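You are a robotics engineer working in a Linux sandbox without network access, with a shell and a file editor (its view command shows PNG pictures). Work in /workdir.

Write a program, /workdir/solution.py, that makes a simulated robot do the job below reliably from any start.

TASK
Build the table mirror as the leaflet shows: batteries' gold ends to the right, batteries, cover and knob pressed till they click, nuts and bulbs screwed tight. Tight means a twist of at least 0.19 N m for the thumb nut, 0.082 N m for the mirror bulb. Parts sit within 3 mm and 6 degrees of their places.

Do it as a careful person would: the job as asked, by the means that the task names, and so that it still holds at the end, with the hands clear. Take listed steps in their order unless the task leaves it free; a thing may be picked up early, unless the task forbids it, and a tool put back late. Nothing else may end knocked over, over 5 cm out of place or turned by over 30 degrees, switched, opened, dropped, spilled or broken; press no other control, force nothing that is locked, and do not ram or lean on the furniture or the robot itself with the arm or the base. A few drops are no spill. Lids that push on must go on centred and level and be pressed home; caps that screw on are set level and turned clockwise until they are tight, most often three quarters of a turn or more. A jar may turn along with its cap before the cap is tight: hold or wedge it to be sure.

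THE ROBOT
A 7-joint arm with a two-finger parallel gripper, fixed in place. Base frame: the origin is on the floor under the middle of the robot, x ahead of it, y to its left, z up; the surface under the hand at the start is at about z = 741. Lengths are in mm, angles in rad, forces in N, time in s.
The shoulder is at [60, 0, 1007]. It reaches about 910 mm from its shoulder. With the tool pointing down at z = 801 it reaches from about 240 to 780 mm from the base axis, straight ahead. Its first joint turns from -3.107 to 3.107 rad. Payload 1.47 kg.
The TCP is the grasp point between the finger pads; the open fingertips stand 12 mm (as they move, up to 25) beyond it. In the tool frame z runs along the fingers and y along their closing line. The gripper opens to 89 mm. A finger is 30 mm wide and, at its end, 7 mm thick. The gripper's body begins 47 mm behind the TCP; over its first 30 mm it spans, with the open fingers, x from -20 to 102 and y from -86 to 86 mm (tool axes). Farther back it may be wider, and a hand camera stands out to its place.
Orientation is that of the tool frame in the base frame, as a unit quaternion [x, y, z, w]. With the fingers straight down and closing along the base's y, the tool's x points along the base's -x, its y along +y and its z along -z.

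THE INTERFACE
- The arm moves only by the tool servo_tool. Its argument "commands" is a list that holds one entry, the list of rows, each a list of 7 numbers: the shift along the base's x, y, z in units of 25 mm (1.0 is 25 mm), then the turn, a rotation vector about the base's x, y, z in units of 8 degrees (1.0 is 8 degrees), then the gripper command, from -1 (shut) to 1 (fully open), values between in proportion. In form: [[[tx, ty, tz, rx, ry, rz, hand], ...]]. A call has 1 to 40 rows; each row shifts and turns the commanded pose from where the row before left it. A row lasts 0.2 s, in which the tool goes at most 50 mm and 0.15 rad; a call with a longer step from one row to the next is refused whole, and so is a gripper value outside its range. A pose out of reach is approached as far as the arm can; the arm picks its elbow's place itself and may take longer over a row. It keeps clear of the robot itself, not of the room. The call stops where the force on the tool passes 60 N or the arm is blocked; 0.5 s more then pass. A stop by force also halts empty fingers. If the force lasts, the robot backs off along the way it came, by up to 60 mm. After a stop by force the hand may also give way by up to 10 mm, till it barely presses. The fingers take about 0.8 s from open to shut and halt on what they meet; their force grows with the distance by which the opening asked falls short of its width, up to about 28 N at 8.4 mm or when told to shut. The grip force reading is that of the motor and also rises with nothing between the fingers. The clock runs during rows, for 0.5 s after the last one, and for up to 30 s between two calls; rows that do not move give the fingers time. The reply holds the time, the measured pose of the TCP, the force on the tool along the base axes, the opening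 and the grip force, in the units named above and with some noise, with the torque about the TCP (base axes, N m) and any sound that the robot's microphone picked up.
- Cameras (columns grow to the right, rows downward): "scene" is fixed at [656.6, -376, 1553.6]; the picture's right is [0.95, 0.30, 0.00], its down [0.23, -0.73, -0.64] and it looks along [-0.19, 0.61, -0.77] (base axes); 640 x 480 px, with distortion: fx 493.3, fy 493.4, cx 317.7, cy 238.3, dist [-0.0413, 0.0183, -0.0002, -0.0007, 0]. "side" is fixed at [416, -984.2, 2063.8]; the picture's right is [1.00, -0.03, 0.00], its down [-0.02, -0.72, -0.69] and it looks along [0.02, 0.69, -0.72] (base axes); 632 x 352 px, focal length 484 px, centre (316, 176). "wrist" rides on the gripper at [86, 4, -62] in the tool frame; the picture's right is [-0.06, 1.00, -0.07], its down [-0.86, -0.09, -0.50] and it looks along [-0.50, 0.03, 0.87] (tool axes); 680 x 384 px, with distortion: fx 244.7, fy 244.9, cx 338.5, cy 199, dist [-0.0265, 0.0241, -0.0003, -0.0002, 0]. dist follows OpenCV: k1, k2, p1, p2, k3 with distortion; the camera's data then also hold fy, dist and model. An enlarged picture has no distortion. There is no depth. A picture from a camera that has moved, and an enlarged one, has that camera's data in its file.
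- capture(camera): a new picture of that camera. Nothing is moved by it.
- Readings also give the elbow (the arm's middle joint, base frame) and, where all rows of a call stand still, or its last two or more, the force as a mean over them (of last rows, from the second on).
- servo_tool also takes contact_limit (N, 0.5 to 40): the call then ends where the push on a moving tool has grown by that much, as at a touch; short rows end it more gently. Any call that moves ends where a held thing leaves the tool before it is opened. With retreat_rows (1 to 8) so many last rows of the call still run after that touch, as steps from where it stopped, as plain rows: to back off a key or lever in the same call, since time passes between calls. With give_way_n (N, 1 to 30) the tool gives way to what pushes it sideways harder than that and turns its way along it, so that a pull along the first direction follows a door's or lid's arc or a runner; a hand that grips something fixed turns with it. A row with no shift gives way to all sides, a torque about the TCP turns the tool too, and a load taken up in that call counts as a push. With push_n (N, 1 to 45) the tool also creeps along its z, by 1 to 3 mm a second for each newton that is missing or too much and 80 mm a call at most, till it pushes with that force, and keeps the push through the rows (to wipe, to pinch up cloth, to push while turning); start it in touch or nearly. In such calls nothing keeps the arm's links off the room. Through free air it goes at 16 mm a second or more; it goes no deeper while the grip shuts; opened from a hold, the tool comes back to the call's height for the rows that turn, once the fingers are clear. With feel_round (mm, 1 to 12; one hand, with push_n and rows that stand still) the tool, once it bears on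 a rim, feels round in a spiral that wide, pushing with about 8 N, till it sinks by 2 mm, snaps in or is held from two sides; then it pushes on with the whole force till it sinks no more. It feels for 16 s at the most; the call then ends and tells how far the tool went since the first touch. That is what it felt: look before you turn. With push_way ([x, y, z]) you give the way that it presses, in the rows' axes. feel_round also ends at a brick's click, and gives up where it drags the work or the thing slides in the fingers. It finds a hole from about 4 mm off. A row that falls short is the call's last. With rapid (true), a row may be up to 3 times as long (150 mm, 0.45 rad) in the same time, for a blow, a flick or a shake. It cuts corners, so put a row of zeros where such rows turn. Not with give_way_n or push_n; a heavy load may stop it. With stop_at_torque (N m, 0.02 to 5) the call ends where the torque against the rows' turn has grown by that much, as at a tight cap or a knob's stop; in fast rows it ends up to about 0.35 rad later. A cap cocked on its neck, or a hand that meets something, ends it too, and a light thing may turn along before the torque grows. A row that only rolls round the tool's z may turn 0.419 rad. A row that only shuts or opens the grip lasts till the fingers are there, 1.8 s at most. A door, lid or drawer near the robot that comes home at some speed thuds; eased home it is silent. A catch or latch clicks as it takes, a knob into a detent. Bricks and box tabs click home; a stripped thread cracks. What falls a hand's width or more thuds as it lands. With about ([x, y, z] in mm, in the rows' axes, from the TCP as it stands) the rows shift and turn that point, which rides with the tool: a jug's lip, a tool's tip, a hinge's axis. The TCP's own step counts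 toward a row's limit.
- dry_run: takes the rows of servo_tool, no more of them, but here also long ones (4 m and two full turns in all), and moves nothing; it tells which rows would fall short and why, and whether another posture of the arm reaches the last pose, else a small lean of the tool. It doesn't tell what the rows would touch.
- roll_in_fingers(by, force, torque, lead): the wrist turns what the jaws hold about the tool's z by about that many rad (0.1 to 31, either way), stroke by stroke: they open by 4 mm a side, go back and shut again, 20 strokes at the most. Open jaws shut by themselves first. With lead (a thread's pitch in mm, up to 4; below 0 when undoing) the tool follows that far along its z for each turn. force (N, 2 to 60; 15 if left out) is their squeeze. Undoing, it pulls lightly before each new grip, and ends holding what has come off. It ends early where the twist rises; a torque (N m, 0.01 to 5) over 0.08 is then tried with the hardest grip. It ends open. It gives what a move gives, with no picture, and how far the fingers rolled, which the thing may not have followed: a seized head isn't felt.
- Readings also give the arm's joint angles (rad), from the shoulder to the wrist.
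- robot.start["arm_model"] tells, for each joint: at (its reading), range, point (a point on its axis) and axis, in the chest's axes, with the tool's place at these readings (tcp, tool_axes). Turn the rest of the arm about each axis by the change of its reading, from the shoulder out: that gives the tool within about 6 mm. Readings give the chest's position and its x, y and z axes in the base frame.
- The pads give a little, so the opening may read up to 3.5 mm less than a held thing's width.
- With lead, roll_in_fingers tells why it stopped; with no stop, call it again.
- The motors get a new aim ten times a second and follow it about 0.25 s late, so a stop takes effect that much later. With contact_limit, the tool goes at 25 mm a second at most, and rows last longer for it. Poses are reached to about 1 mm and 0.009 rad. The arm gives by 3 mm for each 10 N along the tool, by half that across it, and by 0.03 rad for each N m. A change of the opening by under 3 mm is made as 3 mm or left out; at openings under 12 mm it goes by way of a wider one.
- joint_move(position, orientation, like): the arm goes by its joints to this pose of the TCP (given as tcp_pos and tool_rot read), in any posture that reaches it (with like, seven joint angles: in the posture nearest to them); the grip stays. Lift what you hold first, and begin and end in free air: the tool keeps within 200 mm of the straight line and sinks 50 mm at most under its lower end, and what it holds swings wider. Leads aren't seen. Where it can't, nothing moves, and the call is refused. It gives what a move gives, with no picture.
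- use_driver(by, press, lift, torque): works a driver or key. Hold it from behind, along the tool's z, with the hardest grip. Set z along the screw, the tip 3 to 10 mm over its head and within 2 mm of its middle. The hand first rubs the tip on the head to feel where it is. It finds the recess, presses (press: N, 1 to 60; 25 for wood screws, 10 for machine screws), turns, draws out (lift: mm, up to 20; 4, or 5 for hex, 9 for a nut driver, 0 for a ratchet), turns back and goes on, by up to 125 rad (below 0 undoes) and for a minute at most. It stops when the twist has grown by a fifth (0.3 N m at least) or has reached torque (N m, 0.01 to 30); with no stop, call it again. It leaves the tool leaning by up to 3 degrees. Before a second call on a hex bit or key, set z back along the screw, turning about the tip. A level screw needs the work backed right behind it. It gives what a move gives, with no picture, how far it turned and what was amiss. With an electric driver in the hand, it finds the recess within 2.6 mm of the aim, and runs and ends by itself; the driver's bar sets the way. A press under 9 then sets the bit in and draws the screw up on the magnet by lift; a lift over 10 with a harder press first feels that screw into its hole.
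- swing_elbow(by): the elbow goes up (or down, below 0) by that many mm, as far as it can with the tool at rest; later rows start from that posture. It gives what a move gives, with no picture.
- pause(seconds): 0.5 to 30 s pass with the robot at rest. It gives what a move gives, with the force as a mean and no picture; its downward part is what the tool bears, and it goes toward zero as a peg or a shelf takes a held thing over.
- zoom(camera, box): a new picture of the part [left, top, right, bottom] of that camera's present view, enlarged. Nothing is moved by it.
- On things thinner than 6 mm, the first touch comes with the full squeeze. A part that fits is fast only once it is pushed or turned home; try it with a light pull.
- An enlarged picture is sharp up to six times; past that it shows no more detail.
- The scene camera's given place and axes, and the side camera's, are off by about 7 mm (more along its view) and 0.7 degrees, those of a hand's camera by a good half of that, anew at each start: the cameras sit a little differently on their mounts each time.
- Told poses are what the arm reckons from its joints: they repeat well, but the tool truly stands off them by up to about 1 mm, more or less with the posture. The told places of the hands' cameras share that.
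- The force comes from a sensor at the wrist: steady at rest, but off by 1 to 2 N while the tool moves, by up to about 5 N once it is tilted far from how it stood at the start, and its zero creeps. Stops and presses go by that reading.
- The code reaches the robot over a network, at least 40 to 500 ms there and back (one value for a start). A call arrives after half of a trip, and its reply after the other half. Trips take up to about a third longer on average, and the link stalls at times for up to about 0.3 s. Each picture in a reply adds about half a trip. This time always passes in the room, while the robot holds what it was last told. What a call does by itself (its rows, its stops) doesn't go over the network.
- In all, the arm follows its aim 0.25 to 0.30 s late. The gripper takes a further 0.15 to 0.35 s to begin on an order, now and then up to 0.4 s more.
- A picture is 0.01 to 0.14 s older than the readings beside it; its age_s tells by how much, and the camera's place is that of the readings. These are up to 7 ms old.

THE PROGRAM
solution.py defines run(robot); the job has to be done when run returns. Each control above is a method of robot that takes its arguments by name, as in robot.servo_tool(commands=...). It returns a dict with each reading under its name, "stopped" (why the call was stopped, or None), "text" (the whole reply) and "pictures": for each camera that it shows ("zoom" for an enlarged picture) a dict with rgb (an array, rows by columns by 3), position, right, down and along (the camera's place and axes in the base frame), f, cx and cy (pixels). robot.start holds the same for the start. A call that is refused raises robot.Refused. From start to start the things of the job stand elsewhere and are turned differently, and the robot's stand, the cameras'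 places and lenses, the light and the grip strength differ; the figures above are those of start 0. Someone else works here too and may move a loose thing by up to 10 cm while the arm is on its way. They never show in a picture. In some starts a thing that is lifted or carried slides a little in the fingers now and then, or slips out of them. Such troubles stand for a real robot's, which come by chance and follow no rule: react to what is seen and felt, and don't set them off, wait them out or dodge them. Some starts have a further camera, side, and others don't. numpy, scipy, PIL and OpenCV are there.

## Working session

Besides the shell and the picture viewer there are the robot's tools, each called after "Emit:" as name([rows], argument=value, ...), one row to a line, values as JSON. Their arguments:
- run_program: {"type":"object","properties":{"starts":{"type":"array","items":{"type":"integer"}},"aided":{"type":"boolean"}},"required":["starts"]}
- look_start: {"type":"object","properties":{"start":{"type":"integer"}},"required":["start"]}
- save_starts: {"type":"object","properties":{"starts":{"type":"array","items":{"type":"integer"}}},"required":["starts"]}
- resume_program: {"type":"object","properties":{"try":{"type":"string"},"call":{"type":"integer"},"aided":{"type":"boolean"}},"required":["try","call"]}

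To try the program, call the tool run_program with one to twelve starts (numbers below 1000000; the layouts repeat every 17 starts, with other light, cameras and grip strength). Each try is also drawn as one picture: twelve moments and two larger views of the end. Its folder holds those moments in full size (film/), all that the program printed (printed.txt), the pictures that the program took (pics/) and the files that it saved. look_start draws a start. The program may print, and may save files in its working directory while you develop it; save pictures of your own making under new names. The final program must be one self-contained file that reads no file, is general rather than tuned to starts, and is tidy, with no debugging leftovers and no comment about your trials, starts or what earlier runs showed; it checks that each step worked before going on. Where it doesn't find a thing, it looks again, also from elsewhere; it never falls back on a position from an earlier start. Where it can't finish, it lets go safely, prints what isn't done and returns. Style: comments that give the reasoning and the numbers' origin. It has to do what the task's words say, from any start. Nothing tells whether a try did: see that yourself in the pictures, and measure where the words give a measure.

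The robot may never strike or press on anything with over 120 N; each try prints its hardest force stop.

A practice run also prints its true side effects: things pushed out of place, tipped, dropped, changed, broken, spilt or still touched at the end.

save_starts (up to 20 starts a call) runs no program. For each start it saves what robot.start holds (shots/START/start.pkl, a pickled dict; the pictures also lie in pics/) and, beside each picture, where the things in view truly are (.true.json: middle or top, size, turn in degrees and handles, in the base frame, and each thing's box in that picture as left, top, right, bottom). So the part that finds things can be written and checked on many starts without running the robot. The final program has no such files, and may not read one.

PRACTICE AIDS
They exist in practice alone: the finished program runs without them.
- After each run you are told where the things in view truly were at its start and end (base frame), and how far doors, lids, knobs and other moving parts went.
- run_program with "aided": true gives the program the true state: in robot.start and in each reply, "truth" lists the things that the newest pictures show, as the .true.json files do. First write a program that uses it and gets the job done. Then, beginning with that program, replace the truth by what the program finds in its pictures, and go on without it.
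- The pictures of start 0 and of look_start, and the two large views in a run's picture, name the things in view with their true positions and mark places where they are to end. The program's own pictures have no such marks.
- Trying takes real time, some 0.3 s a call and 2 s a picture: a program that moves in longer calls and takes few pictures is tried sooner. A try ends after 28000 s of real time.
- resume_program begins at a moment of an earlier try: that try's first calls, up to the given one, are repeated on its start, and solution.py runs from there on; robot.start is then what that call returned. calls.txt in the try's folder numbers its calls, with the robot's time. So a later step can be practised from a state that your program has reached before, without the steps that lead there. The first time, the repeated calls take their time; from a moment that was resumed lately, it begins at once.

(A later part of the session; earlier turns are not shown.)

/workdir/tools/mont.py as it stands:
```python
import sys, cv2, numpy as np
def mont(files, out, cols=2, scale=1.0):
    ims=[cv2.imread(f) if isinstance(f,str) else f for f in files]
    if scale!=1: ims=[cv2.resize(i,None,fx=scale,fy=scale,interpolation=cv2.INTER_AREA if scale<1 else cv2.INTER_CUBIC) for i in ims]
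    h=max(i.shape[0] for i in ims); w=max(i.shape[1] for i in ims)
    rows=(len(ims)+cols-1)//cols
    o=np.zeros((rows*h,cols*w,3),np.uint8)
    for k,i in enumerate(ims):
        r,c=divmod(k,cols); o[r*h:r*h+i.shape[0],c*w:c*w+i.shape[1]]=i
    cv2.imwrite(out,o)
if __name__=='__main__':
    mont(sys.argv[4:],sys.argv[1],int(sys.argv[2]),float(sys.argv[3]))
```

```bash
cd /workdir && cat src/i_handling.py src/j_job.py
```

```text
# ---------------------------------------------------------------------------
# Taking a part and putting it down.
# ---------------------------------------------------------------------------

def come_over(arm, T, height):
    """Go across to over the tool pose T, then down to that height above it."""
    over = raised(T, max(arm.aim[2, 3] - T[2, 3], height))
    arm.move(line(arm.aim, over, 10) + line(over, raised(T, height), 10), rest=1)


def check_held(bench):
    if bench.arm.width < 1.5:       # the thinnest part, the pane, is 4 mm thick
        raise Setback(f"the {bench.held.kind} has slipped out of the fingers")


def take(bench, thing, plan, views):
    """Grip the thing as planned and lift it a little."""
    arm = bench.arm
    thing.T = plan.start
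    arm.jaws(plan.opening)
    bench.travel(stand_off(thing.T @ plan.grasp.T, 22))
    # It may have been moved while the arm was on its way.
    view, middle = arm.look(thing.skin(), 8), thing.middle
    if fit_resting(bench, thing, [view], 2.5, 0.3) < 0.5 or np.linalg.norm(thing.middle - middle) > 2:
        raise Setback(f"the {thing.kind} has been moved")
    fit_resting(bench, thing, views + [view], 1.5)
    grip = thing.T @ plan.grasp.T
    come_over(arm, grip, 35)
    if arm.feel_down(grip[2, 3], 4, step=4) and gap(arm.tool, grip) > 2:
        for other in bench.loose(middle)[:3]:
            bench.forget(other)
        raise Setback(f"the fingers met something beside the {thing.kind}")
    arm.jaws(0)
    bench.held, bench.taken_from = thing, thing.T
    # The pads centre it and turn it square to themselves; only its place between them stays as measured.
    off = inverse(arm.tool) @ grip
    bench.in_hand = shift(off[:3, 3] * [1, 0, 1]) @ turn(turn_between(np.eye(4), off) * Y) @ inverse(plan.grasp.T)
    if not max(plan.grasp.width - 4, 1.5) < arm.width < plan.grasp.width + 3:
        raise Setback(f"the fingers did not get the {thing.kind}")
    arm.glide(raised(arm.aim, 25), step=6, rest=1)
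    check_held(bench)


def look_in_hand(bench):
    """Measure how the held thing sits. Mostly it has slid down the pads, if at all; it can also shift and swing."""
    thing, arm = bench.held, bench.arm
    check_held(bench)
    thing.T = arm.tool @ bench.in_hand
    view = arm.look(np.r_[thing.skin(), thing.skin() - 10 * Z], 8)
    about, best = view.tool @ shift(15 * Z), (0.0, None)
    slides = [(shift(-down * Z), (0.4, 0.3, 3), 0.015) for down in range(0, 24, 3)]
    swings = [(about @ shift([x, 0, z]) @ turn(angle * Y) @ inverse(about), (3, 0.3, 3), 0.15)
              for angle in (0, 0.2, -0.2, 0.5, -0.5) for x in (0, 5, -5) for z in (0, 6, 14)]
    for trials in (slides[:1], slides[1:], swings):
        for change, slide, tilt in trials:
            guess = thing.moved(change @ view.tool @ bench.in_hand)
            share = fit(guess, [view], 2.5 + 10 * tilt, slide, (0.004, tilt, 0.01), bench.obstacles(), about)
            best = max(best, (share - 0.002 * gap(guess.T, thing.T), guess.T), key=lambda pair: pair[0])
        if best[0] > (0.93 if len(trials) == 1 else 0.75):
            break
    if best[0] < 0.5:
        raise Setback(f"the {thing.kind} sits askew in the fingers")
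    thing.T, bench.in_hand = best[1], inverse(view.tool) @ best[1]


def let_go(bench, opening):
    """Open the fingers no wider than there is room for, and draw them up past the thing."""
    arm, thing = bench.arm, bench.held
    thing.T, bench.held = arm.tool @ bench.in_hand, None
    arm.jaws(opening)
    rise_over(bench, thing)


def rise_over(bench, thing):
    arm = bench.arm
    lowest = hand_solids(arm.width).placed(arm.aim).skin(100)[:, 2].min()
    by = max(thing.skin()[:, 2].max() + 8 - lowest, 10)
    arm.move([bench.within_reach(T) for T in line(arm.aim, raised(arm.aim, by), 7)])


def set_down(bench, goal, opening):
    """Put the held thing down at the pose goal, by touch."""
    arm, thing = bench.arm, bench.held
    if gap(arm.tool @ bench.in_hand, goal) > 30:
        bench.travel(stand_off(goal @ inverse(bench.in_hand), 10))
        with contextlib.suppress(Setback):      # it has to go down even if it cannot be made out
            look_in_hand(bench)
        come_over(arm, goal @ inverse(bench.in_hand), 25)
    arm.feel_down((goal @ inverse(bench.in_hand))[2, 3] - 4, 3, step=2)
    let_go(bench, opening)
    thing.T = goal


def free_spots(bench, thing):
    """The roomiest places between the trays and the base, where the table is sure to be, or on the tray with the rack."""
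    points = np.concatenate([other.skin() for other in bench.things if other is not thing])
    outline = cv2.convexHull(np.float32(np.concatenate([t.skin()[:, :2] for t in bench.of_kind("base", "tray")])))
    ticks = np.arange(-400, 401, 12)
    grid = [bench.base.middle[:2] + step for step in itertools.product(ticks, ticks)]
    floors = [[np.r_[xy, bench.table] for xy in grid if cv2.pointPolygonTest(outline, xy.tolist(), True) > 20]]
    floors += [[rack.at(x, y, TRAY_FLOOR) for x in range(-90, 91, 10) for y in range(-80, 31, 10)]
               for rack in bench.of_kind("rack")]
    rated, spots = [], []
    for floor in map(np.array, floors):
        room = cKDTree(points[points[:, 2] > floor[0, 2] + 2.5, :2]).query(floor[:, :2])[0]
        reach = np.hypot(*(floor - bench.chain.shoulder).T[:2])
        merit = np.minimum(room, 70) - 0.2 * np.maximum(abs(reach - 480) - 100, 0)
        rated += zip(merit - 0.02 * np.linalg.norm(floor - thing.middle, axis=1), floor)
    for _, spot in sorted(rated, key=lambda pair: -pair[0]):
        if len(spots) < 4 and all(np.linalg.norm(spot - other) > 60 for other in spots):
            spots.append(spot)
    return spots


def lay_out(bench, thing, views):
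    """Move a part to a free spot, the right way up, so that it can be gripped afresh; tell whether that could be done."""
    rest, obstacles = rests(thing.kind, thing.scale)[0], bench.obstacles(thing)
    round_about_z = rest[2, 2] > 0.5 and len(symmetries(thing.kind)) > 2
    for spot in free_spots(bench, thing):
        goals = [shift(spot) @ turn(np.radians(yaw) * Z) @ rest for yaw in range(0, 1 if round_about_z else 360, 30)]
        goals = [T for T in goals if obstacles.distance(thing.moved(raised(T, 8)).skin()).min() > 6]
        if goals and (plan := plan_move(bench, thing, goals, 10)):
            take(bench, thing, plan, views)
            set_down(bench, plan.goal, plan.parting)
            return True
    return False


def recover(bench):
    """After a setback: put back what is still held, and free the hand."""
    arm = bench.arm
    arm.follow([], rest=3)
    if bench.held and arm.width >= 1.5:
        with contextlib.suppress(Setback):
            set_down(bench, bench.taken_from, arm.width + 7)
    if thing := bench.held:
        if arm.width >= 1.5:        # it could not be carried back: it goes down where it is
            arm.feel_down(bench.table, 3, step=4)
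            arm.jaws(arm.width + 7)
        thing.T, bench.held = arm.tool @ bench.in_hand, None
        bench.forget(thing)
    arm.follow(line(arm.aim, bench.within_reach(raised(arm.aim, 40)), 8))
# ---------------------------------------------------------------------------
# The job: the leaflet's steps in their order.
# ---------------------------------------------------------------------------

# A part's place in the base's axes; how far over it the part is clear of what guides it in;
# and how far over it the part may come to rest before it is pressed or screwed home.
Seat = namedtuple("Seat", "name kind at axes rise proud")
UPRIGHT = np.eye(4)
SEATS = [
    Seat("rear battery", "battery", (0, WELL_Y + CELL_PITCH / 2, 17.5), LYING, 14, 15),    # gold end to the right
    Seat("front battery", "battery", (0, WELL_Y - CELL_PITCH / 2, 17.5), LYING, 14, 15),
    Seat("cover", "cover", (0, WELL_Y, DECK), UPRIGHT, 4, 5),
    Seat("left pillar", "pillar", (-ROD_X, ROD_Y, DECK), UPRIGHT, ROD_TOP - DECK, 2.5),
    Seat("right pillar", "pillar", (ROD_X, ROD_Y, DECK), turn(np.pi * Z), ROD_TOP - DECK, 2.5),
    Seat("pane", "pane", (0, ROD_Y, DECK + 4.7), UPRIGHT, ROD_TOP - DECK - 4.7, 25),
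    Seat("light bar", "bar", (0, ROD_Y, DECK + PILLAR_TOP), UPRIGHT, 32, 3),
    Seat("left nut", "nut", (-ROD_X, ROD_Y, DECK + PILLAR_TOP + BAR_TOP), UPRIGHT, 16, 10),
    Seat("right nut", "nut", (ROD_X, ROD_Y, DECK + PILLAR_TOP + BAR_TOP), UPRIGHT, 16, 10),
    Seat("left bulb", "bulb", (-SOCKET_PITCH, ROD_Y, 178.5), UPRIGHT, 12, 8),
    Seat("middle bulb", "bulb", (0, ROD_Y, 178.5), UPRIGHT, 12, 8),
    Seat("right bulb", "bulb", (SOCKET_PITCH, ROD_Y, 178.5), UPRIGHT, 12, 8),
    Seat("cup", "cup", (*CUP_AT, DECK), UPRIGHT, 8, 2.5),
    Seat("knob", "knob", (*KNOB_AT, DECK), UPRIGHT, 12, 6),
]


def place_of(bench, seat):
    return bench.base.T @ shift(np.multiply(seat.at, bench.scale)) @ seat.axes


def draw_base_nearer(bench):
    """Screwing needs the tool upright. If a thread is too far out for that, slide the base in by its battery well."""
    arm, base = bench.arm, bench.base
    tools = [frame(-Z, bench.outward(base.middle), base.at(*seat.at) + (seat.rise + 25 + grip) * Z)
             for seat in SEATS for kind, grip in (("nut", 26), ("bulb", 52)) if seat.kind == kind]
    inward, others = heading(-bench.outward(base.middle)), all_solids(t for t in bench.things if t is not base)
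    for by in (far * level(inward + aside) for far in range(0, 46, 5) for aside in (0, 0.3, -0.3, 0.6, -0.6)):
        if bench.chain.ease(shift(by) @ tools).min() > 0.03 and (not by.any() or others.distance(base.skin()[::3] + by).min() > 4):
            break
    else:
        raise Setback("the base stands too far out for screwing")
    if by.any():
        opening = 60 * base.scale - 17      # the fingers' backs then span the well, with 2 mm to spare each side
        poses = np.array([frame(-Z, side * base.T[:3, 0], base.at(0, WELL_Y, DECK) + (fingertip(opening) - 6) * Z)
                          for side in (-1, 1)])
        inside = poses[bench.chain.ease(poses).argmax()]
        bench.travel(raised(inside, 40))
        arm.jaws(opening)
        come_over(arm, inside, 15)
        if arm.feel_down(inside[2, 3], 4) and gap(arm.tool, inside) > 3:
            raise Setback("the fingers did not get into the well")
        arm.glide(shift(by + 2 * unit(by)) @ arm.aim, step=3)
        arm.jaws(opening - 6)
        bench.travel(bench.within_reach(raised(arm.aim, 200)))
        base.T = shift(by) @ base.T
        track_base(bench, base.at(0, WELL_Y, DECK))


def fetch(bench, seat):
    """Get a part for the seat into the hand; one that lies awkwardly, or hems it in, is laid out first."""
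    place = place_of(bench, seat)
    search_all_over(bench, seat.kind)
    if not (parts := bench.loose(place[:3, 3], seat.kind)):
        raise Setback(f"no {seat.kind} is to be found")
    for _ in range(4):
        views = inspect(bench, parts[0])
        # The fingers' ribs do not fit the well: a battery is let go 11.5 mm up and drops into its clip.
        goal = raised(place, 11.5 * bench.scale * (seat.kind == "battery"))
        if plan := plan_move(bench, parts[0], [goal], seat.rise * bench.scale, to_mount=True):
            take(bench, parts[0], plan, views)
            return plan
        if not (lay_out(bench, parts[0], views) or
                any(lay_out(bench, other, inspect(bench, other)) for other in bench.loose(parts[0].middle)[1:3])):
            break
    raise Setback(f"the fingers cannot get at the {seat.kind}")


def bring(bench, seat, plan):
    """Carry the part to over its seat, measure both there, and return the pose that it is to have."""
    arm, rise = bench.arm, seat.rise * bench.scale
    relative = inverse(bench.base.T) @ plan.goal
    # The first look is from over the rods, in case the base has been moved.
    for height in sorted({max(rise, (ROD_TOP - seat.at[2] - 1) * bench.scale), rise}, reverse=True):
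        for _ in range(2):
            goal = bench.base.T @ relative
            bench.travel(bench.within_reach(stand_off(goal @ inverse(bench.in_hand), height)))
            look_in_hand(bench)
            if track_base(bench, goal[:3, 3] + rise * Z):
                break
    goal = bench.base.T @ relative
    if seat.kind == "bulb":         # the sockets are on the bar, which has some play on the rods
        bar = bench.of_kind("bar")[0]
        seen = bar.moved(bar.T)
        screens = bench.obstacles(bar) + bench.held.solids()
        if fit(seen, [arm.look(goal[:3, 3], 45)], 2, (1, 1, 0), (0, 0, 0.005), screens) > SEEN:
            goal[:2, 3] = seen.at(round(put(inverse(bar.T), goal[:3, 3])[0] / SOCKET_PITCH) * SOCKET_PITCH, 0, 0)[:2]
    return goal


def lower(bench, seat, goal):
    """Lower the held part to the pose goal. Where it meets a rim on the way, feel round for the hole.

    The fits have about 0.5 mm of play, no more than the arm's own scatter.
    """
    arm, proud = bench.arm, seat.proud * bench.scale

    def left():
        return (arm.tool @ bench.in_hand)[2, 3] - place_of(bench, seat)[2, 3]

    come_over(arm, goal @ inverse(bench.in_hand), seat.rise * bench.scale + 8)
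    for _ in range(5):
        height = (goal @ inverse(bench.in_hand))[2, 3]
        touched = arm.feel_down(height - 6 * (seat.kind != "battery"), 6, step=3)
        if left() > proud:
            look_in_hand(bench)     # it may only have slid down in the fingers
        check_held(bench)
        if left() < proud:
            return
        if touched:
            arm.feel_round(3, 6)
    raise Setback(f"the {seat.name} does not go down into its place")


def press(bench, seat, thing):
    """Press the part with the shut fingers till it clicks; it takes up to 42 N, and the robot stops at 60."""
    arm = bench.arm
    top = np.r_[thing.middle[:2], thing.skin()[:, 2].max()]
    sides = np.radians(range(0, 360, 15 if seat.kind == "knob" else 180))
    touch(bench, top, heading(bench.base.T[:3, 0]) + sides, 12)
    for _ in range(16):             # the arm gives, so each step adds about 5 N
        if arm.follow([raised(arm.aim, -2)], rest=2) or "snap" in arm.heard or arm.force[2] > 49:
            break
    arm.glide(raised(arm.aim, 40), step=8)
    if "snap" not in arm.heard:
        raise Setback(f"the {seat.name} did not click")


def screw(bench, seat, thing):
    arm = bench.arm
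    torque, pitch = {"nut": (0.24, 1.25), "bulb": (0.11, 2)}[seat.kind]
    thing.T, bench.held = arm.tool @ bench.in_hand, None
    for _ in range(8):
        arm.call("roll_in_fingers", by=6.28, force=20, torque=torque, lead=pitch)
        arm.aim, arm.opening = arm.tool, arm.width
        fit(thing, [arm.look(thing.skin(), 15)], 4, (0.7, 0.7, 3), 0, bench.obstacles(thing))
        if abs(arm.reading["fingers rolled"] - 6.28) > 0.05:
            break
    arm.jaws(0)
    for _ in range(8):
        arm.follow([arm.aim @ turn(0.01 * Z)], rest=2)
        if arm.reading["ft_torque"][2] > torque:
            break
    arm.jaws(arm.width + 8)
    rise_over(bench, thing)


def check_seat(bench, seat, thing):
    """See that the part is within the task's 3 mm and 6 degrees of its place."""
    arm = bench.arm
    bench.travel(bench.within_reach(stand_off(arm.aim, 10)))
    view = arm.look(thing.skin(), 10)
    fit(thing.moved(thing.T), [view], 4, (1, 1, 2), (0.03, 0.03, 0.1), bench.obstacles(thing), shift(thing.middle))


def mount(bench, seat):
    """Do one of the leaflet's steps."""
    plan = fetch(bench, seat)
    thing, goal = bench.held, bring(bench, seat, plan)
    bench.arm.heard = ""
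    lower(bench, seat, goal)
    if seat.kind in ("nut", "bulb"):
        screw(bench, seat, thing)
    else:
        let_go(bench, plan.parting)
    thing.T = raised(goal, place_of(bench, seat)[2, 3] - goal[2, 3])
    if seat.kind in ("battery", "cover", "knob"):
        press(bench, seat, thing)
    check_seat(bench, seat, thing)
    bench.mounted.append(thing)


def insist(bench, tries, step, *arguments):
    """Do a step; after a setback free the hand and begin it again."""
    for left in reversed(range(tries)):
        try:
            return step(bench, *arguments)
        except Setback:
            recover(bench)
            if not left:
                raise


def prepare(bench):
    survey(bench)
    draw_base_nearer(bench)


def run(robot):
    bench = Bench(robot)
    try:
        insist(bench, 3, prepare)
        for seat in SEATS:
            insist(bench, 7, mount, seat)
        print("The table mirror is built.")
    except Setback as why:
        print(f"Stopped, since {why}. Not done: {', '.join(seat.name for seat in SEATS[len(bench.mounted):])}.")
    with contextlib.suppress(Setback):
        bench.arm.move(bench.climb(bench.arm.aim, bench.table + 380))
```

```bash
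cd /workdir && cat dev/log.py dev/aid.py tools/mock.py tools/lg.py tools/vf.py tools/build.py
```

```text
# dev hooks: log calls, views and fits to files
import pickle, time, traceback, builtins
np.set_printoptions(precision=2,suppress=True,linewidth=200)
_L={}
def note(*a):
    if 'f' not in _L: _L['f']=open('log.txt','w'); _L['p']=open('rec.pkl','wb'); _L['n']=0; _L['k']=0
    builtins.print(*a,file=_L['f'],flush=True)
def rec(*a): pickle.dump(a,_L['p']); _L['p'].flush()
_STD=('t:','tcp_pos','tool_rot','ft_force','ft_torque','width','gripper_force','joint angles','elbow','chest','mean force','joints allow')
_call=Arm.call
def _c(self,control,**k):
    r=_call(self,control,**k); R=self.reading
    opt={a:b for a,b in k.items() if a not in('commands','position','orientation','like')}
    extra=' | '.join(l for l in R['text'].split('\n') if l and not l.startswith(_STD))
    n=len(k['commands'][0]) if 'commands' in k else ''
    note('   .',R['t'],control[:5],n,opt or '',R['tcp_pos'],'err',self.tool[:3,3]-self.aim[:3,3],'F',self.force,'M',R['ft_torque'],'w',R['width'],R['gripper_force'],'q3,7',R['joint angles'][2],R['joint angles'][6],extra[:400])
    return r
Arm.call=_c
_vi=View.__init__
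def _v(self,picture,lens,width):
    _vi(self,picture,lens,width)
    if 'f' not in _L: note('')
    self.id=_L['n']; _L['n']+=1
    p=dict(picture); p['rgb']=cv2.imencode('.jpg',np.ascontiguousarray(p['rgb'][:,:,::-1]),[cv2.IMWRITE_JPEG_QUALITY,93,cv2.IMWRITE_JPEG_SAMPLING_FACTOR,cv2.IMWRITE_JPEG_SAMPLING_FACTOR_444])[1]
    rec('view',self.id,p,width)
View.__init__=_v
_fit=fit
def fit(thing,views,reach,slide,tilt,others=Solids(),about=None,**k):
    T0,s0,seat0=thing.T.copy(),thing.scale,views[0].lens.seat.copy(); m0=thing.middle
    sh=_fit(thing,views,reach,slide,tilt,others,about,**k); lens=views[0].lens
    rec('fit',_L['k'],dict(kind=thing.kind,T0=T0,s0=s0,T=thing.T,s=thing.scale,views=[v.id for v in views],args=(reach,slide,tilt),others=(others.T.astype('f4'),others.half.astype('f4'),others.round),about=about,k=k,share=sh,seat0=seat0,seat=lens.seat,told=lens.told_seat,balance=lens.balance))
    note('  fit',_L['k'],thing.kind,'v%d+%d'%(views[0].id,len(views)),'r',reach,'share %.2f'%sh,'at',thing.middle,'moved',thing.middle-m0,'turn',np.degrees(turn_between(T0,thing.T)),'s %.4f'%thing.scale if k.get('resize') else '')
    _L['k']+=1
    return sh
def _rel(B,T): return put(inverse(B.base.T),T[:3,3])/B.scale
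def _wrap(name,show=None):
    f=globals()[name]
    def g(B,*a,**k):
        lab=[getattr(x,'name',None) or getattr(x,'kind',None) or (x if isinstance(x,str) else '') for x in a]; t0=time.process_time()
        note('=====' if name in('mount','prepare') else ' >',name,*lab,'t',B.arm.reading['t'])
        if name=='mount': rec('state',B.arm.reading['t'],dict(things=[(t.kind,t.T,t.scale,t in B.mounted) for t in B.things],table=B.table,seat=B.lens.seat,told=B.lens.told_seat,balance=B.lens.balance,aim=B.arm.aim,opening=B.arm.opening))
        try: r=f(B,*a,**k)
        except Setback as e:
            if not hasattr(e,'told'): e.told=1; note('SETBACK in',name,':',e)
            raise
        if show: note(' <',name,show(B,r,*a),'cpu %.1f'%(time.process_time()-t0))
        return r
    globals()[name]=g
def _plan(B,p,t,*a):
    if not p: return None
    tl=lambda T: round(np.degrees(angle_between((T@p.grasp.T)[:3,2],-Z)))
    return 'cost %.2f g%.2f w%.0f open %.0f part %.0f tilt %d %d'%(p.cost,p.grasp.cost,p.grasp.width,p.opening,p.parting,tl(p.start),tl(p.goal)),put(p.grasp.T,fingertip(p.grasp.width)*Z)
for _n in 'mount prepare search search_all_over inspect take set_down lay_out recover draw_base_nearer press screw check_seat'.split(): _wrap(_n)
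_wrap('find',lambda B,r,*a:[t.middle.round() for t in r]); _wrap('plan_move',_plan)
_wrap('look_in_hand',lambda B,r:(put(B.in_hand,B.held.shape.middle*B.scale),B.in_hand[:3,2]*57.3))
_wrap('track_base',lambda B,r,*a:(r,B.base.T[:3,3],np.degrees(heading(B.base.T[:3,0]))))
_wrap('lower',lambda B,r,*a:_rel(B,B.arm.tool@B.in_hand))
_run=run
def run(robot):
    note('start'); z=robot.zoom
    class R:
        def __getattr__(s,n): return getattr(robot,n)
        def zoom(s,**k):
            r=z(**k)
            if 'truth' in r: rec('truth',r.get('t'),_L['n'],r['truth'])
            return r
    try: _run(R())
    except Exception: note(traceback.format_exc()); builtins.print('exception',traceback.format_exc()[-300:])
def truth_things(tr,s=None):
    s=s or tr[0]['size'][0]/260; out=[]
    for t in tr:
        k=t['name'].split()[-1]; yaw=np.radians(t['yaw']); c=np.array(t['centre']); T=frame(Z,level(yaw),[c[0],c[1],t['foot_top_z'][0]])
        if k=='leaflet' or k not in SHAPES: continue
        if k=='tray' and 'bulb' in t['name']: out.append(Thing('rack',T,s))
        if k=='pillar': T=T@shift([-2*s,0,0])
        if k=='battery': T=frame(level(yaw),Z,c)
        if k=='bulb' and t['tilt']>45: T=frame(level(yaw-np.pi/2),Z,c)@shift([0,0,-31*s])
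        out.append(Thing(k,T,s))
    return out

_TR={}; _rec=rec
def rec(*a):
    if a[0]=='truth':
        for t in a[3]: _TR[(t['name'],*t['centre'])]=(a[2],t)
    _rec(*a)
_guesses=guesses
def guesses(B,kind,views,centre,radius,*a):
    for t in truth_things([t for n,t in _TR.values() if n>=views[0].id],B.scale):
        if t.kind==kind and kind in KIT and np.abs(t.middle-centre)[:2].max()<radius:
            yield t.moved(shift(t.middle)@turn(np.pi*Z)@shift(-t.middle)@t.T); yield t
    yield from _guesses(B,kind,views,centre,radius,*a)
"""mock.py layouts...: runs solution.py's logic against a kinematic stand-in (no pictures: fit and guesses are stubbed)"""
import sys,os,json,glob,pickle,time,re
os.environ['OMP_NUM_THREADS']=os.environ['OPENBLAS_NUM_THREADS']='1'
src=open('/workdir/solution.py').read(); cut=src.find('# dev hooks'); cut=len(src) if cut<0 else cut
exec(compile(src[:cut],'/workdir/solution.py','exec'))
d=open('/workdir/tools/dev.py').read(); exec(d[d.index('def truth_things'):])
rng=np.random.default_rng(0); W=None; SLIP=float(os.environ.get('SLIP',0))
def fit(thing,views,reach,slide,tilt,others=None,about=None,resize=0.0,reseat=False):
    best=(1e9,None)
    for t in W.things:
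        if t.kind==thing.kind and t.T[:3,2]@thing.T[:3,2]>0.8:
            for S in (symmetries(t.kind) if len(symmetries(t.kind))<3 else [np.eye(4)]):
                T=t.T@S
                if len(symmetries(t.kind))>2 and t.kind!='rack': T=frame(t.T[:3,2],thing.T[:3,0],t.T[:3,3])
                best=min(best,(np.linalg.norm(t.middle-thing.middle)+np.linalg.norm(turn_between(T,thing.T))*t.shape.radius*0.3,T,t),key=lambda x:x[0])
    if best[0]>reach*1.5: return 0.2
    thing.T=best[1].copy()
    if resize: thing.scale=best[2].scale
    return 0.95
def guesses(bench,kind,views,centre,radius,cell,floors):
    for t in W.things:
        if t.kind==kind and np.abs(t.middle-centre)[:2].max()<radius: yield Thing(kind,shift([.5,.5,0])@t.T,bench.scale)
class Mock:
    class Refused(Exception): pass
    def __init__(s,st):
        s.start=S=pickle.load(open(f'/workdir/shots/{st%17}/start.pkl','rb')); tr={}
        for f in sorted(glob.glob(f'/workdir/shots/{st%17}/pics/*.true.json')):
            for t in json.load(open(f))['things']: tr[(t['name'],*t['centre'])]=t
        s.things=truth_things(list(tr.values())); s.base=s.things[0]; s.table=s.base.T[2,3]
        for t in tr.values():
            if 'leaflet' in t['name']: L=Thing('leaflet',frame(Z,level(np.radians(t['yaw'])),[*t['centre'][:2],s.table]),1.0); L.T=L.T@shift([0,-70,0]); s.things.append(L)
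        for kinds,has in((('pillar','pane','bar'),None),(('cup','cover','knob','nut','battery','bulb'),1)):
            c=np.mean([t.middle for t in s.things if t.kind in kinds],0)
            if not any(t.kind=='tray' and np.hypot(*(t.middle-c)[:2])<150 for t in s.things):
                s.things.append(Thing('tray',frame(Z,np.cross(c*[1,1,0],Z),[*c[:2],s.table-11]),s.base.scale))
        s.T=pose(Rotation.from_quat(S['tool_rot']).as_matrix(),S['tcp_pos']); s.aim=s.T; s.seat=inverse(s.T)@camera_pose(S['pictures']['wrist'])
        s.chain=Chain(S); s.w=88.8; s.held=None; s.t=0; s.F=0; s.M=0; s.turned=0; s.n=0
    def reply(s,stopped=None,text='',**k):
        s.n+=1
        return dict(t=round(s.t,1),tcp_pos=s.T[:3,3].round(2).tolist(),tool_rot=Rotation.from_matrix(s.T[:3,:3]).as_quat(),ft_force=[0,0,s.F],ft_torque=[0,0,s.M],width=s.w,gripper_force=0,stopped=stopped,text=text+(stopped or ''),**{'joint angles':s.chain.solve(s.T)[0][0].round(2)},**k)
    def capture(s,camera): return s.start
    def pause(s,seconds): s.t+=seconds; return s.reply()
    def zoom(s,camera,box):
        assert box[2]>box[0] and box[3]>box[1],box
        C=s.T@s.seat; return dict(pictures=dict(zoom=dict(rgb=np.full((20,30,3),200,np.uint8),f=100,cx=15,cy=10,position=C[:3,3],right=C[:3,0],down=C[:3,1],along=C[:3,2])))
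    def set(s,T):
        if s.chain.ease(T)[0]<-0.15 and s.t>10: print('  !reach',s.t,T[:3,3].round(),s.chain.solve(T)[0].round(2))
        if 30<s.w<55 and not s.held and np.abs(put(inverse(s.base.T)@s.T,fingertip(s.w)*Z)/s.base.scale-[0,WELL_Y,25]).max()<4 and abs(T[2,3]-s.T[2,3])<.1: s.base.T=shift((T-s.T)[:3,3])@s.base.T
        s.T=T
        if s.held: s.held.T=T@s.rel
    def near_seat(s,t):
        for q in SEATS:
            p=s.base.at(*q.at)
            if q.kind==t.kind and np.hypot(*(p-t.T[:3,3])[:2])<4: return p[2]+{'nut':8,'bulb':5,'battery':4}.get(t.kind,0)
    def floor_gap(s,t):
        z=s.near_seat(t)
        if z is not None: return t.T[2,3]-z
        return min(t.skin()[:,2].min()-s.table,all_solids([o for o in s.things if o is not t]).near(t.middle,150).distance(t.skin()).min())
    def drop(s):
        t=s.held; s.held=None
        while (g:=s.floor_gap(t))>0.3: t.T=raised(t.T,-g)
    def hand_gap(s,T): return hand_hull(round(s.w)).clearance(T,all_solids([t for t in s.things if t is not s.held]),1)
    def servo_tool(s,commands,contact_limit=None,push_n=None,stop_at_torque=None,**k):
        rows=np.array(commands[0]); assert 1<=len(rows)<=40 and np.abs(rows[:,6]).max()<=1; text=''; s.t+=0.7
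        assert np.linalg.norm(rows[:,:3],axis=1).max()<=2 and np.linalg.norm(rows[:,3:6],axis=1).max()*np.radians(8)<=(0.15 if np.abs(rows[:,:5]).max()>0.02 else 0.419),rows
        for r in rows:
            s.t+=0.2; w=44.4*(r[6]+1)
            if w<1 and not s.held and s.w>1:
                s.w=0
                for t in s.things:
                    q=put(inverse(s.T),t.skin()); q=q[(abs(q[:,0])<16)&(q[:,2]<25)&(q[:,2]>-15)&(abs(q[:,1])<s.open/2)]
                    if t.kind in KIT and len(q): s.held,s.rel,s.w=t,inverse(s.T)@t.T,np.ptp(q[:,1])-.5; break
            elif w>=1:
                if s.held and w>s.w+1: s.drop(); s.M=0
                if not s.held: s.w=s.open=w
            old=s.aim; s.aim=pose((turn(r[3:6]*np.radians(8))@s.aim)[:3,:3],s.aim[:3,3]+25*r[:3])
            if s.F:
                d=s.T[2,3]-s.aim[2,3]; text+='heard: snap\n'*int(s.F<12<=2.4*d); s.F=max(2.4*d,0)
                if s.F: continue
            if s.held and s.held.kind in('nut','bulb') and r[5]<0 and abs(r[:2]).max()<.01 and s.near_seat(s.held) and s.floor_gap(s.held)<1:
                s.held.turned=getattr(s.held,'turned',0)-r[5]*np.radians(8); s.M=min(max(s.held.turned-12,0)*5,0.35)
                if stop_at_torque and s.M>stop_at_torque: s.aim=s.T; return s.reply('stopped in row 1: the torque')
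            if s.held and rng.random()<SLIP and s.held.kind not in('pane',) and r[2]>0: s.drop(); s.w=0; s.aim=s.T; return s.reply('the held thing left the tool')
            if r[2]<0 and abs(r[:2]).max()<1e-3:
                for T in line(old,s.aim,0.7 if contact_limit else 5):
                    prev=s.T; s.set(T)
                    if s.hand_gap(T)<-0.3 or (s.held and s.floor_gap(s.held)<-0.3):
                        s.set(prev)
                        if contact_limit: s.aim=s.T; return s.reply('stopped in row 1: the force on the tool changed')
                        s.F=2.4*(s.T[2,3]-s.aim[2,3]); break
            else:
                s.set(s.aim)
                if s.hand_gap(s.T)<-1.2: print('  !hit',round(s.t),s.T[:3,3].round(),s.hand_gap(s.T))
        return s.reply(text=text)
    def joint_move(s,position,orientation,like):
        s.t+=2; s.aim=pose(Rotation.from_quat(orientation).as_matrix(),position); s.set(s.aim); return s.reply()
    def roll_in_fingers(s,by,force,torque,lead):
        s.t+=30; s.turned+=1
        if s.held: s.held.T=raised(s.held.T,-{'nut':8,'bulb':5}[s.held.kind]); s.held=None; s.w=s.open=s.w+8
        return s.reply(**{'fingers rolled':by if s.turned%2 else 2.0})
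exec(compile('\n'*src[:cut].count('\n')+src[cut:],'/workdir/solution.py','exec'))
for st in map(int,sys.argv[1:]):
    os.makedirs(f'/workdir/runs/mock_start{st}',exist_ok=True); os.chdir(f'/workdir/runs/mock_start{st}')
    if '_L' in globals(): _L.clear()
    W=Mock(st); t0=time.time(); run(W); L=open('log.txt').read() if '_L' in globals() else ''
    print(st,'sim %.0f calls %d cpu %.0f'%(W.t,W.n,time.time()-t0),'lay',re.findall(r'> lay_out (\w+)',L),re.findall('SETBACK.*',L)[:6],flush=True)
"""lg.py run start [section-regex] [-a]: compact log"""
import sys,re
f=f'/workdir/runs/{sys.argv[1]}_start{sys.argv[2]}/log.txt'; pat=sys.argv[3] if len(sys.argv)>3 and sys.argv[3][0]!='-' else '.'
on=pat=='.'
for l in open(f):
    l=l.rstrip()
    if l.startswith('====='): on=bool(re.search(pat,l))
    if not on: continue
    if l.startswith('   .'):
        if '-q' in sys.argv and 'heard' not in l: continue
        if '-a' not in sys.argv and not re.search(r"heard|stopped|roll_|push_n",l): continue
        l=re.sub(r"the force on the tool changed.*","touch",l); l=re.sub(r" q3,7 \S+ \S+","",l); l=l.replace("'contact_limit'","cl")
        if '-m' not in sys.argv: l=re.sub(r" M \[.*?\]","",l)
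    if l.startswith('  fit') and ('-q' in sys.argv or '-n' in sys.argv): continue
    l=re.sub(r"np\.\w+\((.*?)\)",r"\1",l); l=re.sub(r"(\.\d\d)\d{3,}",r"\1",l)
    l=re.sub(r"\[([^\]]*)\]",lambda m:'['+re.sub(r"-?\d+\.\d*",lambda x:'%g'%(round(float(x[0]),2 if '-m' in sys.argv else 1)+0),m[1]).replace(',','').strip()+']',l)
    print(re.sub(r" +"," ",l)[:420])
"""vf.py run start cols scale ids...: draws fits (fN: all its views, fN.k: k-th) or raw views (vN)"""
exec(open('/workdir/tools/dev.py').read())
def load_rec(run,st):
    V={};F={};O=[]; f=open(f'/workdir/runs/{run}_start{st}/rec.pkl','rb')
    while True:
        try: r=pickle.load(f)
        except Exception: break
        if r[0]=='view': V[r[1]]=r[2:]
        elif r[0]=='fit': F[r[1]]=r[2]
        else: O.append(r)
    return V,F,O
def mkview(V,i,lens):
    p=dict(V[i][0]); p['rgb']=cv2.imdecode(p['rgb'],1)[:,:,::-1]; v=View(p,lens,V[i][1]); v.id=i; return v
def mkfit(V,f,start=False):
    lens=Lens(f['told']); lens.seat=f['seat0' if start else 'seat']; lens.balance=f['balance']
    return Thing(f['kind'],f['T0' if start else 'T'],f['s0' if start else 's']),[mkview(V,i,lens) for i in f['views']],Solids(f['others'][0].astype(float),*f['others'][1:])
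if __name__=='__main__' and sys.argv[0].endswith('vf.py'):
    ims=[]; run=sys.argv[1]; V,F,_=load_rec(run,sys.argv[2])
    for a in sys.argv[5:]:
        if a[0]=='s': V,F,_=load_rec(run,a[1:]); continue
        if a[0]=='v': new=[cv2.imdecode(V[int(a[1:])][0]['rgb'],1)]
        else:
            n,*k=a[1:].split('.'); t,vs,o=mkfit(V,F[int(n)]); new=[draw(v,[t],o) for v in ([vs[int(x)] for x in k] or vs)]
        for im in new: cv2.putText(im,a,(5,20),0,0.7,(0,255,255),2); ims.append(im)
    mont(ims,'/workdir/tmp/a.png',int(sys.argv[3]),float(sys.argv[4]))
"""build.py [dev files...]: concatenates src/[a-y]_*.py (+ dev hooks) into solution.py"""
import glob,sys
parts=[open(f).read().strip('\n') for f in sorted(glob.glob('/workdir/src/[0a-y]_*.py'))]
parts+=[open('/workdir/dev/'+f+'.py').read() for f in sys.argv[1:]]
s='\n\n\n'.join(parts)+'\n'
s=s.replace('"""\n\n\nimport','"""\n\nimport')
compile(s,'solution.py','exec'); open('/workdir/solution.py','w').write(s); print(len(s.splitlines()),'lines')
```

```bash
cd /workdir && python3 tools/build.py log aid && cat tools/dev.py | head -30
```

```text
1787 lines
"""loads src/*.py into this namespace, plus drawing helpers"""
import glob,pickle,sys,time,os
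sys.path.insert(0,'/workdir/tools')
from mont import mont
for _f in sorted(glob.glob('/workdir/src/[a-y]_*.py')): exec(compile(open(_f).read(),_f,'exec'))
np.set_printoptions(precision=2,suppress=True,linewidth=170)
def load_shots(run,st,lens=None):
    d=pickle.load(open(f'/workdir/runs/{run}_start{st}/shots.pkl','rb'))
    if lens is None:
        rel=[inverse(pose(sh['R'],sh['p']))@camera_pose(sh['pic']) for sh in d['shots']]
        lens=Lens(pose(Rotation.from_matrix([r[:3,:3] for r in rel]).mean().as_matrix(),np.mean([r[:3,3] for r in rel],0)))
    V=[]
    for sh in d['shots']:
        p=dict(sh['pic']); p['rgb']=cv2.imdecode(p['rgb'],1); v=View(p,lens,sh['width']); v.tag=sh['tag']; V.append(v)
    return d,lens,V
def draw(view,things,others=None,spread=0.45):
    im=np.clip(255*(view.rgb*view.lens.balance/255)**0.8,0,255).astype(np.uint8)[:,:,::-1].copy()
    for t in things:
        e=Edges(t,view,1.0,others if others is not None else all_solids([o for o in things if o is not t]))
        if not e.count: continue
        miss,r,_=e.compare(t,spread)
        for uv,k in zip(e.uv,r): cv2.circle(im,tuple(np.round(uv*4).astype(int)),4,(0,255,0) if k>0.12 else (0,0,255),-1,cv2.LINE_AA,2)
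    return im
def truth_things(tr,s=None):
    s=s or tr[0]['size'][0]/260; out=[]
    for t in tr:
        k=t['name'].split()[-1]; yaw=np.radians(t['yaw']); c=np.array(t['centre']); T=frame(Z,level(yaw),[c[0],c[1],t['foot_top_z'][0]])
        if k=='leaflet': continue
        if k=='tray' and 'bulb' in t['name']: out.append(Thing('rack',T,s))
        if k=='pillar': T=T@shift([-2*s,0,0])
```

Emit:
run_program(starts=[3,9,10,14], aided=true)

```text
start 3: the program ran to its end; ended at 2389 s after 1271 calls; force stops 0; side effects: none; picture: runs/013_start3/film.png
truly, at the start (base frame, mm): table mirror base middle [424.0, -83.0, 841.0], turned -108.0 degrees; grooved pillar middle [504.0, 281.0, 815.0], turned -106.0 degrees; grooved pillar middle [448.0, 152.0, 815.0], turned -91.0 degrees; mirror pane middle [553.0, 183.0, 811.0], turned 74.0 degrees; light bar middle [395.0, 219.0, 771.0], turned 80.0 degrees; brush cup middle [259.0, -470.0, 776.0], turned 85.0 degrees; battery middle [311.0, -303.0, 755.0], turned -26.0 degrees; battery middle [267.0, -292.0, 759.0], turned 76.0 degrees; battery cover middle [260.0, -391.0, 755.0], turned 2.0 degrees; thumb nut middle [374.0, -277.0, 755.0], turned -118.0 degrees; thumb nut middle [369.0, -359.0, 755.0], turned 98.0 degrees; mirror bulb middle [417.0, -329.0, 782.0], turned 171.0 degrees; mirror bulb middle [399.0, -404.0, 782.0], turned -12.0 degrees; mirror bulb middle [380.0, -479.0, 782.0], turned 32.0 degrees; dimmer knob middle [332.0, -461.0, 756.0], turned 154.0 degrees; mirror frame tray middle [472.0, 207.0, 756.0], turned -106.0 degrees
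truly, at the end (base frame, mm): table mirror base middle [427.0, -103.0, 841.0], turned -111.0 degrees; grooved pillar middle [433.0, -214.0, 841.0], turned 69.0 degrees; grooved pillar middle [505.0, -25.0, 842.0], turned -111.0 degrees; mirror pane middle [469.0, -119.0, 843.0], turned 69.0 degrees; light bar middle [469.0, -119.0, 924.0], turned 69.0 degrees; brush cup middle [231.0, -460.0, 776.0], turned 85.0 degrees; battery middle [388.0, -88.0, 762.0], turned -111.0 degrees; battery middle [415.0, -99.0, 762.0], turned -110.0 degrees; battery cover middle [402.0, -93.0, 782.0], turned 69.0 degrees; thumb nut middle [506.0, -23.0, 936.0], turned -60.0 degrees; thumb nut middle [432.0, -216.0, 932.0], turned 106.0 degrees; mirror bulb middle [488.0, -69.0, 958.0], turned -174.0 degrees; mirror bulb middle [469.0, -119.0, 958.0], turned 1.0 degrees; mirror bulb middle [517.0, -455.0, 756.0], turned -63.0 degrees; dimmer knob middle [314.0, -399.0, 756.0], turned 160.0 degrees; bulb and battery tray middle [323.0, -386.0, 753.0], turned -104.0 degrees
Stopped, since the fingers cannot get at the bulb. Not done: right bulb, cup, knob.

start 9: the program ran to its end; ended at 1874 s after 1017 calls; force stops 0; side effects: none; picture: runs/013_start9/film.png
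truly, at the start (base frame, mm): table mirror base middle [483.0, -35.0, 843.0], turned -101.0 degrees; grooved pillar middle [426.0, 320.0, 816.0], turned -84.0 degrees; grooved pillar middle [409.0, 202.0, 816.0], turned -85.0 degrees; mirror pane middle [491.0, 279.0, 813.0], turned 99.0 degrees; light bar middle [350.0, 252.0, 772.0], turned 99.0 degrees; brush cup middle [362.0, -432.0, 778.0], turned 28.0 degrees; battery middle [420.0, -267.0, 756.0], turned 12.0 degrees; battery middle [374.0, -264.0, 760.0], turned 87.0 degrees; battery cover middle [395.0, -352.0, 756.0], turned 130.0 degrees; thumb nut middle [459.0, -235.0, 756.0], turned 46.0 degrees; thumb nut middle [460.0, -436.0, 756.0], turned -176.0 degrees; mirror bulb middle [528.0, -272.0, 784.0], turned -72.0 degrees; mirror bulb middle [525.0, -349.0, 784.0], turned 100.0 degrees; mirror bulb middle [521.0, -427.0, 784.0], turned -125.0 degrees; dimmer knob middle [453.0, -317.0, 758.0], turned 165.0 degrees; bulb and battery tray middle [447.0, -346.0, 754.0], turned -93.0 degrees
truly, at the end (base frame, mm): table mirror base middle [497.0, -47.0, 843.0], turned -104.0 degrees; grooved pillar middle [516.0, -157.0, 843.0], turned 74.0 degrees; grooved pillar middle [565.0, 40.0, 843.0], turned -104.0 degrees; mirror pane middle [542.0, -58.0, 845.0], turned 76.0 degrees; light bar middle [542.0, -59.0, 926.0], turned 76.0 degrees; brush cup middle [364.0, -433.0, 778.0], turned 28.0 degrees; battery middle [484.0, -44.0, 764.0], turned -105.0 degrees; battery middle [456.0, -37.0, 765.0], turned -103.0 degrees; battery cover middle [470.0, -41.0, 784.0], turned 76.0 degrees; thumb nut middle [566.0, 42.0, 934.0], turned 159.0 degrees; thumb nut middle [516.0, -159.0, 934.0], turned 148.0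 degrees; mirror bulb middle [555.0, -6.0, 960.0], turned -139.0 degrees; mirror bulb middle [542.0, -59.0, 960.0], turned 79.0 degrees; mirror bulb middle [524.0, -427.0, 784.0], turned -129.0 degrees; dimmer knob middle [493.0, -278.0, 758.0], turned 170.0 degrees; bulb and battery tray middle [449.0, -346.0, 754.0], turned -92.0 degrees
Stopped, since the base is not to be seen. Not done: right bulb, cup, knob.

start 10: the program ran to its end; ended at 1378 s after 649 calls; force stops 0; side effects: none; picture: runs/013_start10/film.png
truly, at the start (base frame, mm): table mirror base middle [500.0, -73.0, 824.0], turned -103.0 degrees; grooved pillar middle [425.0, 293.0, 799.0], turned -83.0 degrees; grooved pillar middle [407.0, 209.0, 799.0], turned -91.0 degrees; mirror pane middle [486.0, 261.0, 796.0], turned 93.0 degrees; light bar middle [355.0, 250.0, 757.0], turned 84.0 degrees; brush cup middle [375.0, -474.0, 762.0], turned -104.0 degrees; battery middle [390.0, -296.0, 742.0], turned -7.0 degrees; battery middle [337.0, -300.0, 746.0], turned 95.0 degrees; battery cover middle [361.0, -381.0, 742.0], turned 167.0 degrees; thumb nut middle [419.0, -267.0, 742.0], turned -160.0 degrees; thumb nut middle [442.0, -356.0, 742.0], turned 80.0 degrees; mirror bulb middle [483.0, -287.0, 768.0], turned -131.0 degrees; mirror bulb middle [526.0, -360.0, 776.0], turned -97.0 degrees; mirror bulb middle [535.0, -460.0, 776.0], turned -112.0 degrees; dimmer knob middle [433.0, -449.0, 744.0], turned -84.0 degrees; table mirror leaflet middle [782.0, -225.0, 863.0], turned -108.0 degrees
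truly, at the end (base frame, mm): table mirror base middle [503.0, -82.0, 824.0], turned -106.0 degrees; grooved pillar middle [518.0, -186.0, 824.0], turned 74.0 degrees; grooved pillar middle [570.0, -2.0, 824.0], turned -105.0 degrees; mirror pane middle [545.0, -92.0, 826.0], turned 74.0 degrees; light bar middle [544.0, -93.0, 902.0], turned 74.0 degrees; brush cup middle [375.0, -474.0, 762.0], turned -104.0 degrees; battery middle [491.0, -79.0, 750.0], turned -106.0 degrees; battery middle [465.0, -71.0, 749.0], turned -106.0 degrees; battery cover middle [478.0, -75.0, 768.0], turned -105.0 degrees; thumb nut middle [570.0, 0.0, 910.0], turned 41.0 degrees; thumb nut middle [518.0, -187.0, 910.0], turned -151.0 degrees; mirror bulb middle [558.0, -44.0, 934.0], turned 64.0 degrees; mirror bulb middle [544.0, -93.0, 934.0], turned 102.0 degrees; mirror bulb middle [674.0, -552.0, 744.0], turned 140.0 degrees; dimmer knob middle [433.0, -449.0, 744.0], turned -84.0 degrees
Stopped, since the camera cannot get a view of it. Not done: right bulb, cup, knob.

start 14: the program ran to its end; ended at 620 s after 387 calls; force stops 0; side effects: none; picture: runs/013_start14/film.png
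truly, at the start (base frame, mm): table mirror base middle [445.0, 454.0, 836.0], turned -19.0 degrees; grooved pillar middle [123.0, 646.0, 810.0], turned -46.0 degrees; grooved pillar middle [189.0, 534.0, 810.0], turned -63.0 degrees; mirror pane middle [231.0, 643.0, 807.0], turned 118.0 degrees; light bar middle [117.0, 578.0, 769.0], turned 122.0 degrees; brush cup middle [657.0, 83.0, 774.0], turned 22.0 degrees; battery middle [549.0, 202.0, 758.0], turned 141.0 degrees; battery middle [521.0, 169.0, 754.0], turned 72.0 degrees; battery cover middle [589.0, 118.0, 754.0], turned 57.0 degrees; thumb nut middle [565.0, 233.0, 754.0], turned -92.0 degrees; thumb nut middle [604.0, 207.0, 754.0], turned 101.0 degrees; mirror bulb middle [613.0, 281.0, 780.0], turned 160.0 degrees; mirror bulb middle [670.0, 235.0, 780.0], turned -177.0 degrees; mirror bulb middle [759.0, 162.0, 777.0], turned -84.0 degrees; dimmer knob middle [688.0, 139.0, 755.0], turned -40.0 degrees; bulb and battery tray middle [623.0, 179.0, 752.0], turned -39.0 degrees
truly, at the end (base frame, mm): table mirror base middle [445.0, 454.0, 836.0], turned -19.0 degrees; grooved pillar middle [123.0, 646.0, 810.0], turned -46.0 degrees; grooved pillar middle [189.0, 534.0, 810.0], turned -63.0 degrees; mirror pane middle [231.0, 643.0, 807.0], turned 118.0 degrees; light bar middle [117.0, 578.0, 769.0], turned 122.0 degrees; brush cup middle [657.0, 83.0, 774.0], turned 22.0 degrees; battery middle [442.0, 443.0, 764.0], turned -16.0 degrees; battery middle [521.0, 169.0, 754.0], turned 72.0 degrees; battery cover middle [589.0, 118.0, 754.0], turned 57.0 degrees; thumb nut middle [565.0, 233.0, 754.0], turned -92.0 degrees; thumb nut middle [604.0, 207.0, 754.0], turned 101.0 degrees; mirror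 bulb middle [454.0, 293.0, 772.0], turned 175.0 degrees; mirror bulb middle [670.0, 235.0, 780.0], turned -177.0 degrees; mirror bulb middle [759.0, 162.0, 777.0], turned -84.0 degrees; dimmer knob middle [688.0, 139.0, 755.0], turned -40.0 degrees; table mirror leaflet middle [738.0, 540.0, 875.0], turned -44.0 degrees
Stopped, since the fingers met something beside the battery. Not done: rear battery, front battery, cover, left pillar, right pillar, pane, light bar, left nut, right nut, left bulb, middle bulb, right bulb, cup, knob.
```

```bash
cd /workdir && for s in 3 9 10 14; do echo "## $s"; grep -E "=====|SETBACK|lay_out" runs/013_start$s/log.txt | cut -c1-110 | sed 's/===== mount/=/; s/SETBACK in/!/' | tr '\n' ';' | sed 's/;=/\n=/g'; echo; done
```

```text
## 3
===== prepare t 0.0
= rear battery t 107.8; > lay_out battery  t 121.0
= front battery t 199.2; > lay_out battery  t 204.7
= cover t 276.0
= left pillar t 328.9
= right pillar t 370.7
= pane t 424.7
= light bar t 467.9
= left nut t 519.5
= right nut t 738.5
= left bulb t 988.6
= middle bulb t 1098.6
= right bulb t 1209.7;! lower : the right bulb does not go down into its place
= right bulb t 1317.4;! lower : the right bulb does not go down into its place;! set_down : there is no free way for the hand
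= right bulb t 1412.5; > lay_out bulb  t 1445.2; > lay_out knob  t 1456.8; > lay_out bulb  t 1498.2; > lay_out knob  t 1510.3; > lay_out bulb  t 1546.1; > lay_out knob  t 1557.8; > lay_out bulb  t 1593.8; > lay_out knob  t 1605.6;! mount : the fingers cannot get at the bulb
= right bulb t 1626.1; > lay_out bulb  t 1643.1; > lay_out knob  t 1654.9; > lay_out bulb  t 1689.5; > lay_out knob  t 1701.0; > lay_out bulb  t 1736.4; > lay_out knob  t 1747.8; > lay_out bulb  t 1783.2; > lay_out knob  t 1794.9;! mount : the fingers cannot get at the bulb
= right bulb t 1815.8; > lay_out bulb  t 1832.5; > lay_out knob  t 1844.2; > lay_out bulb  t 1878.6; > lay_out knob  t 1892.7; > lay_out bulb  t 1927.6; > lay_out knob  t 1941.0; > lay_out bulb  t 1976.3; > lay_out knob  t 1988.7;! mount : the fingers cannot get at the bulb
= right bulb t 2010.4; > lay_out bulb  t 2026.2; > lay_out knob  t 2037.7; > lay_out bulb  t 2075.3; > lay_out knob  t 2086.6; > lay_out bulb  t 2120.3; > lay_out knob  t 2131.4; > lay_out bulb  t 2167.1; > lay_out knob  t 2178.7;! mount : the fingers cannot get at the bulb
= right bulb t 2198.8; > lay_out bulb  t 2215.5; > lay_out knob  t 2226.8; > lay_out bulb  t 2260.6; > lay_out knob  t 2271.9; > lay_out bulb  t 2306.1; > lay_out knob  t 2317.8; > lay_out bulb  t 2350.9; > lay_out knob  t 2364.2;! mount : the fingers cannot get at the bulb;
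## 9
===== prepare t 0.0
= rear battery t 83.5; > lay_out battery  t 98.1; > lay_out battery  t 136.5;! inspect : the battery is no longer where it was
= rear battery t 169.0; > lay_out battery  t 209.2;! inspect : the battery is no longer where it was
= rear battery t 241.0; > lay_out battery  t 281.1;! inspect : the battery is no longer where it was
= rear battery t 312.8; > lay_out battery  t 352.9;! inspect : the battery is no longer where it was
= rear battery t 384.7
= front battery t 469.4; > lay_out battery  t 476.8
= cover t 559.5
= left pillar t 611.2
= right pillar t 663.0
= pane t 711.5
= light bar t 753.6
= left nut t 790.4
= right nut t 993.8
= left bulb t 1186.3; > lay_out bulb  t 1194.1
= middle bulb t 1327.2
= right bulb t 1448.9;! lower : the right bulb does not go down into its place;! look_in_hand : the bulb sits askew in the fingers
= right bulb t 1564.9;! track_base : the base is not to be seen
= right bulb t 1649.7;! track_base : the base is not to be seen
= right bulb t 1691.9;! track_base : the base is not to be seen
= right bulb t 1736.1;! track_base : the base is not to be seen
= right bulb t 1781.6;! track_base : the base is not to be seen
= right bulb t 1826.1;! track_base : the base is not to be seen;
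## 10
===== prepare t 0.0
= rear battery t 89.5; > lay_out battery  t 102.9
= front battery t 176.9; > lay_out battery  t 184.2
= cover t 253.5
= left pillar t 303.8
= right pillar t 353.4
= pane t 402.4
= light bar t 446.8
= left nut t 487.1
= right nut t 732.3
= left bulb t 975.5
= middle bulb t 1093.9
= right bulb t 1216.0;! lower : the right bulb does not go down into its place
= right bulb t 1345.0;! inspect : the bulb is no longer where it was
= right bulb t 1351.2;! inspect : the camera cannot get a view of it
= right bulb t 1363.9;! inspect : the camera cannot get a view of it
= right bulb t 1367.2;! inspect : the camera cannot get a view of it
= right bulb t 1370.5;! inspect : the camera cannot get a view of it
= right bulb t 1373.8;! inspect : the camera cannot get a view of it;
## 14
===== prepare t 0.0
= rear battery t 115.8; > lay_out battery  t 131.6;! press : the rear battery did not click
= rear battery t 244.4;! take : the fingers met something beside the battery
= rear battery t 268.1;! take : the fingers met something beside the battery
= rear battery t 327.1;! take : the fingers met something beside the battery
= rear battery t 387.3;! take : the fingers met something beside the battery
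= rear battery t 446.2;! take : the fingers met something beside the battery
= rear battery t 508.2; > lay_out battery  t 552.4; > lay_out bulb  t 564.5;! take : the fingers met something beside the battery;
```

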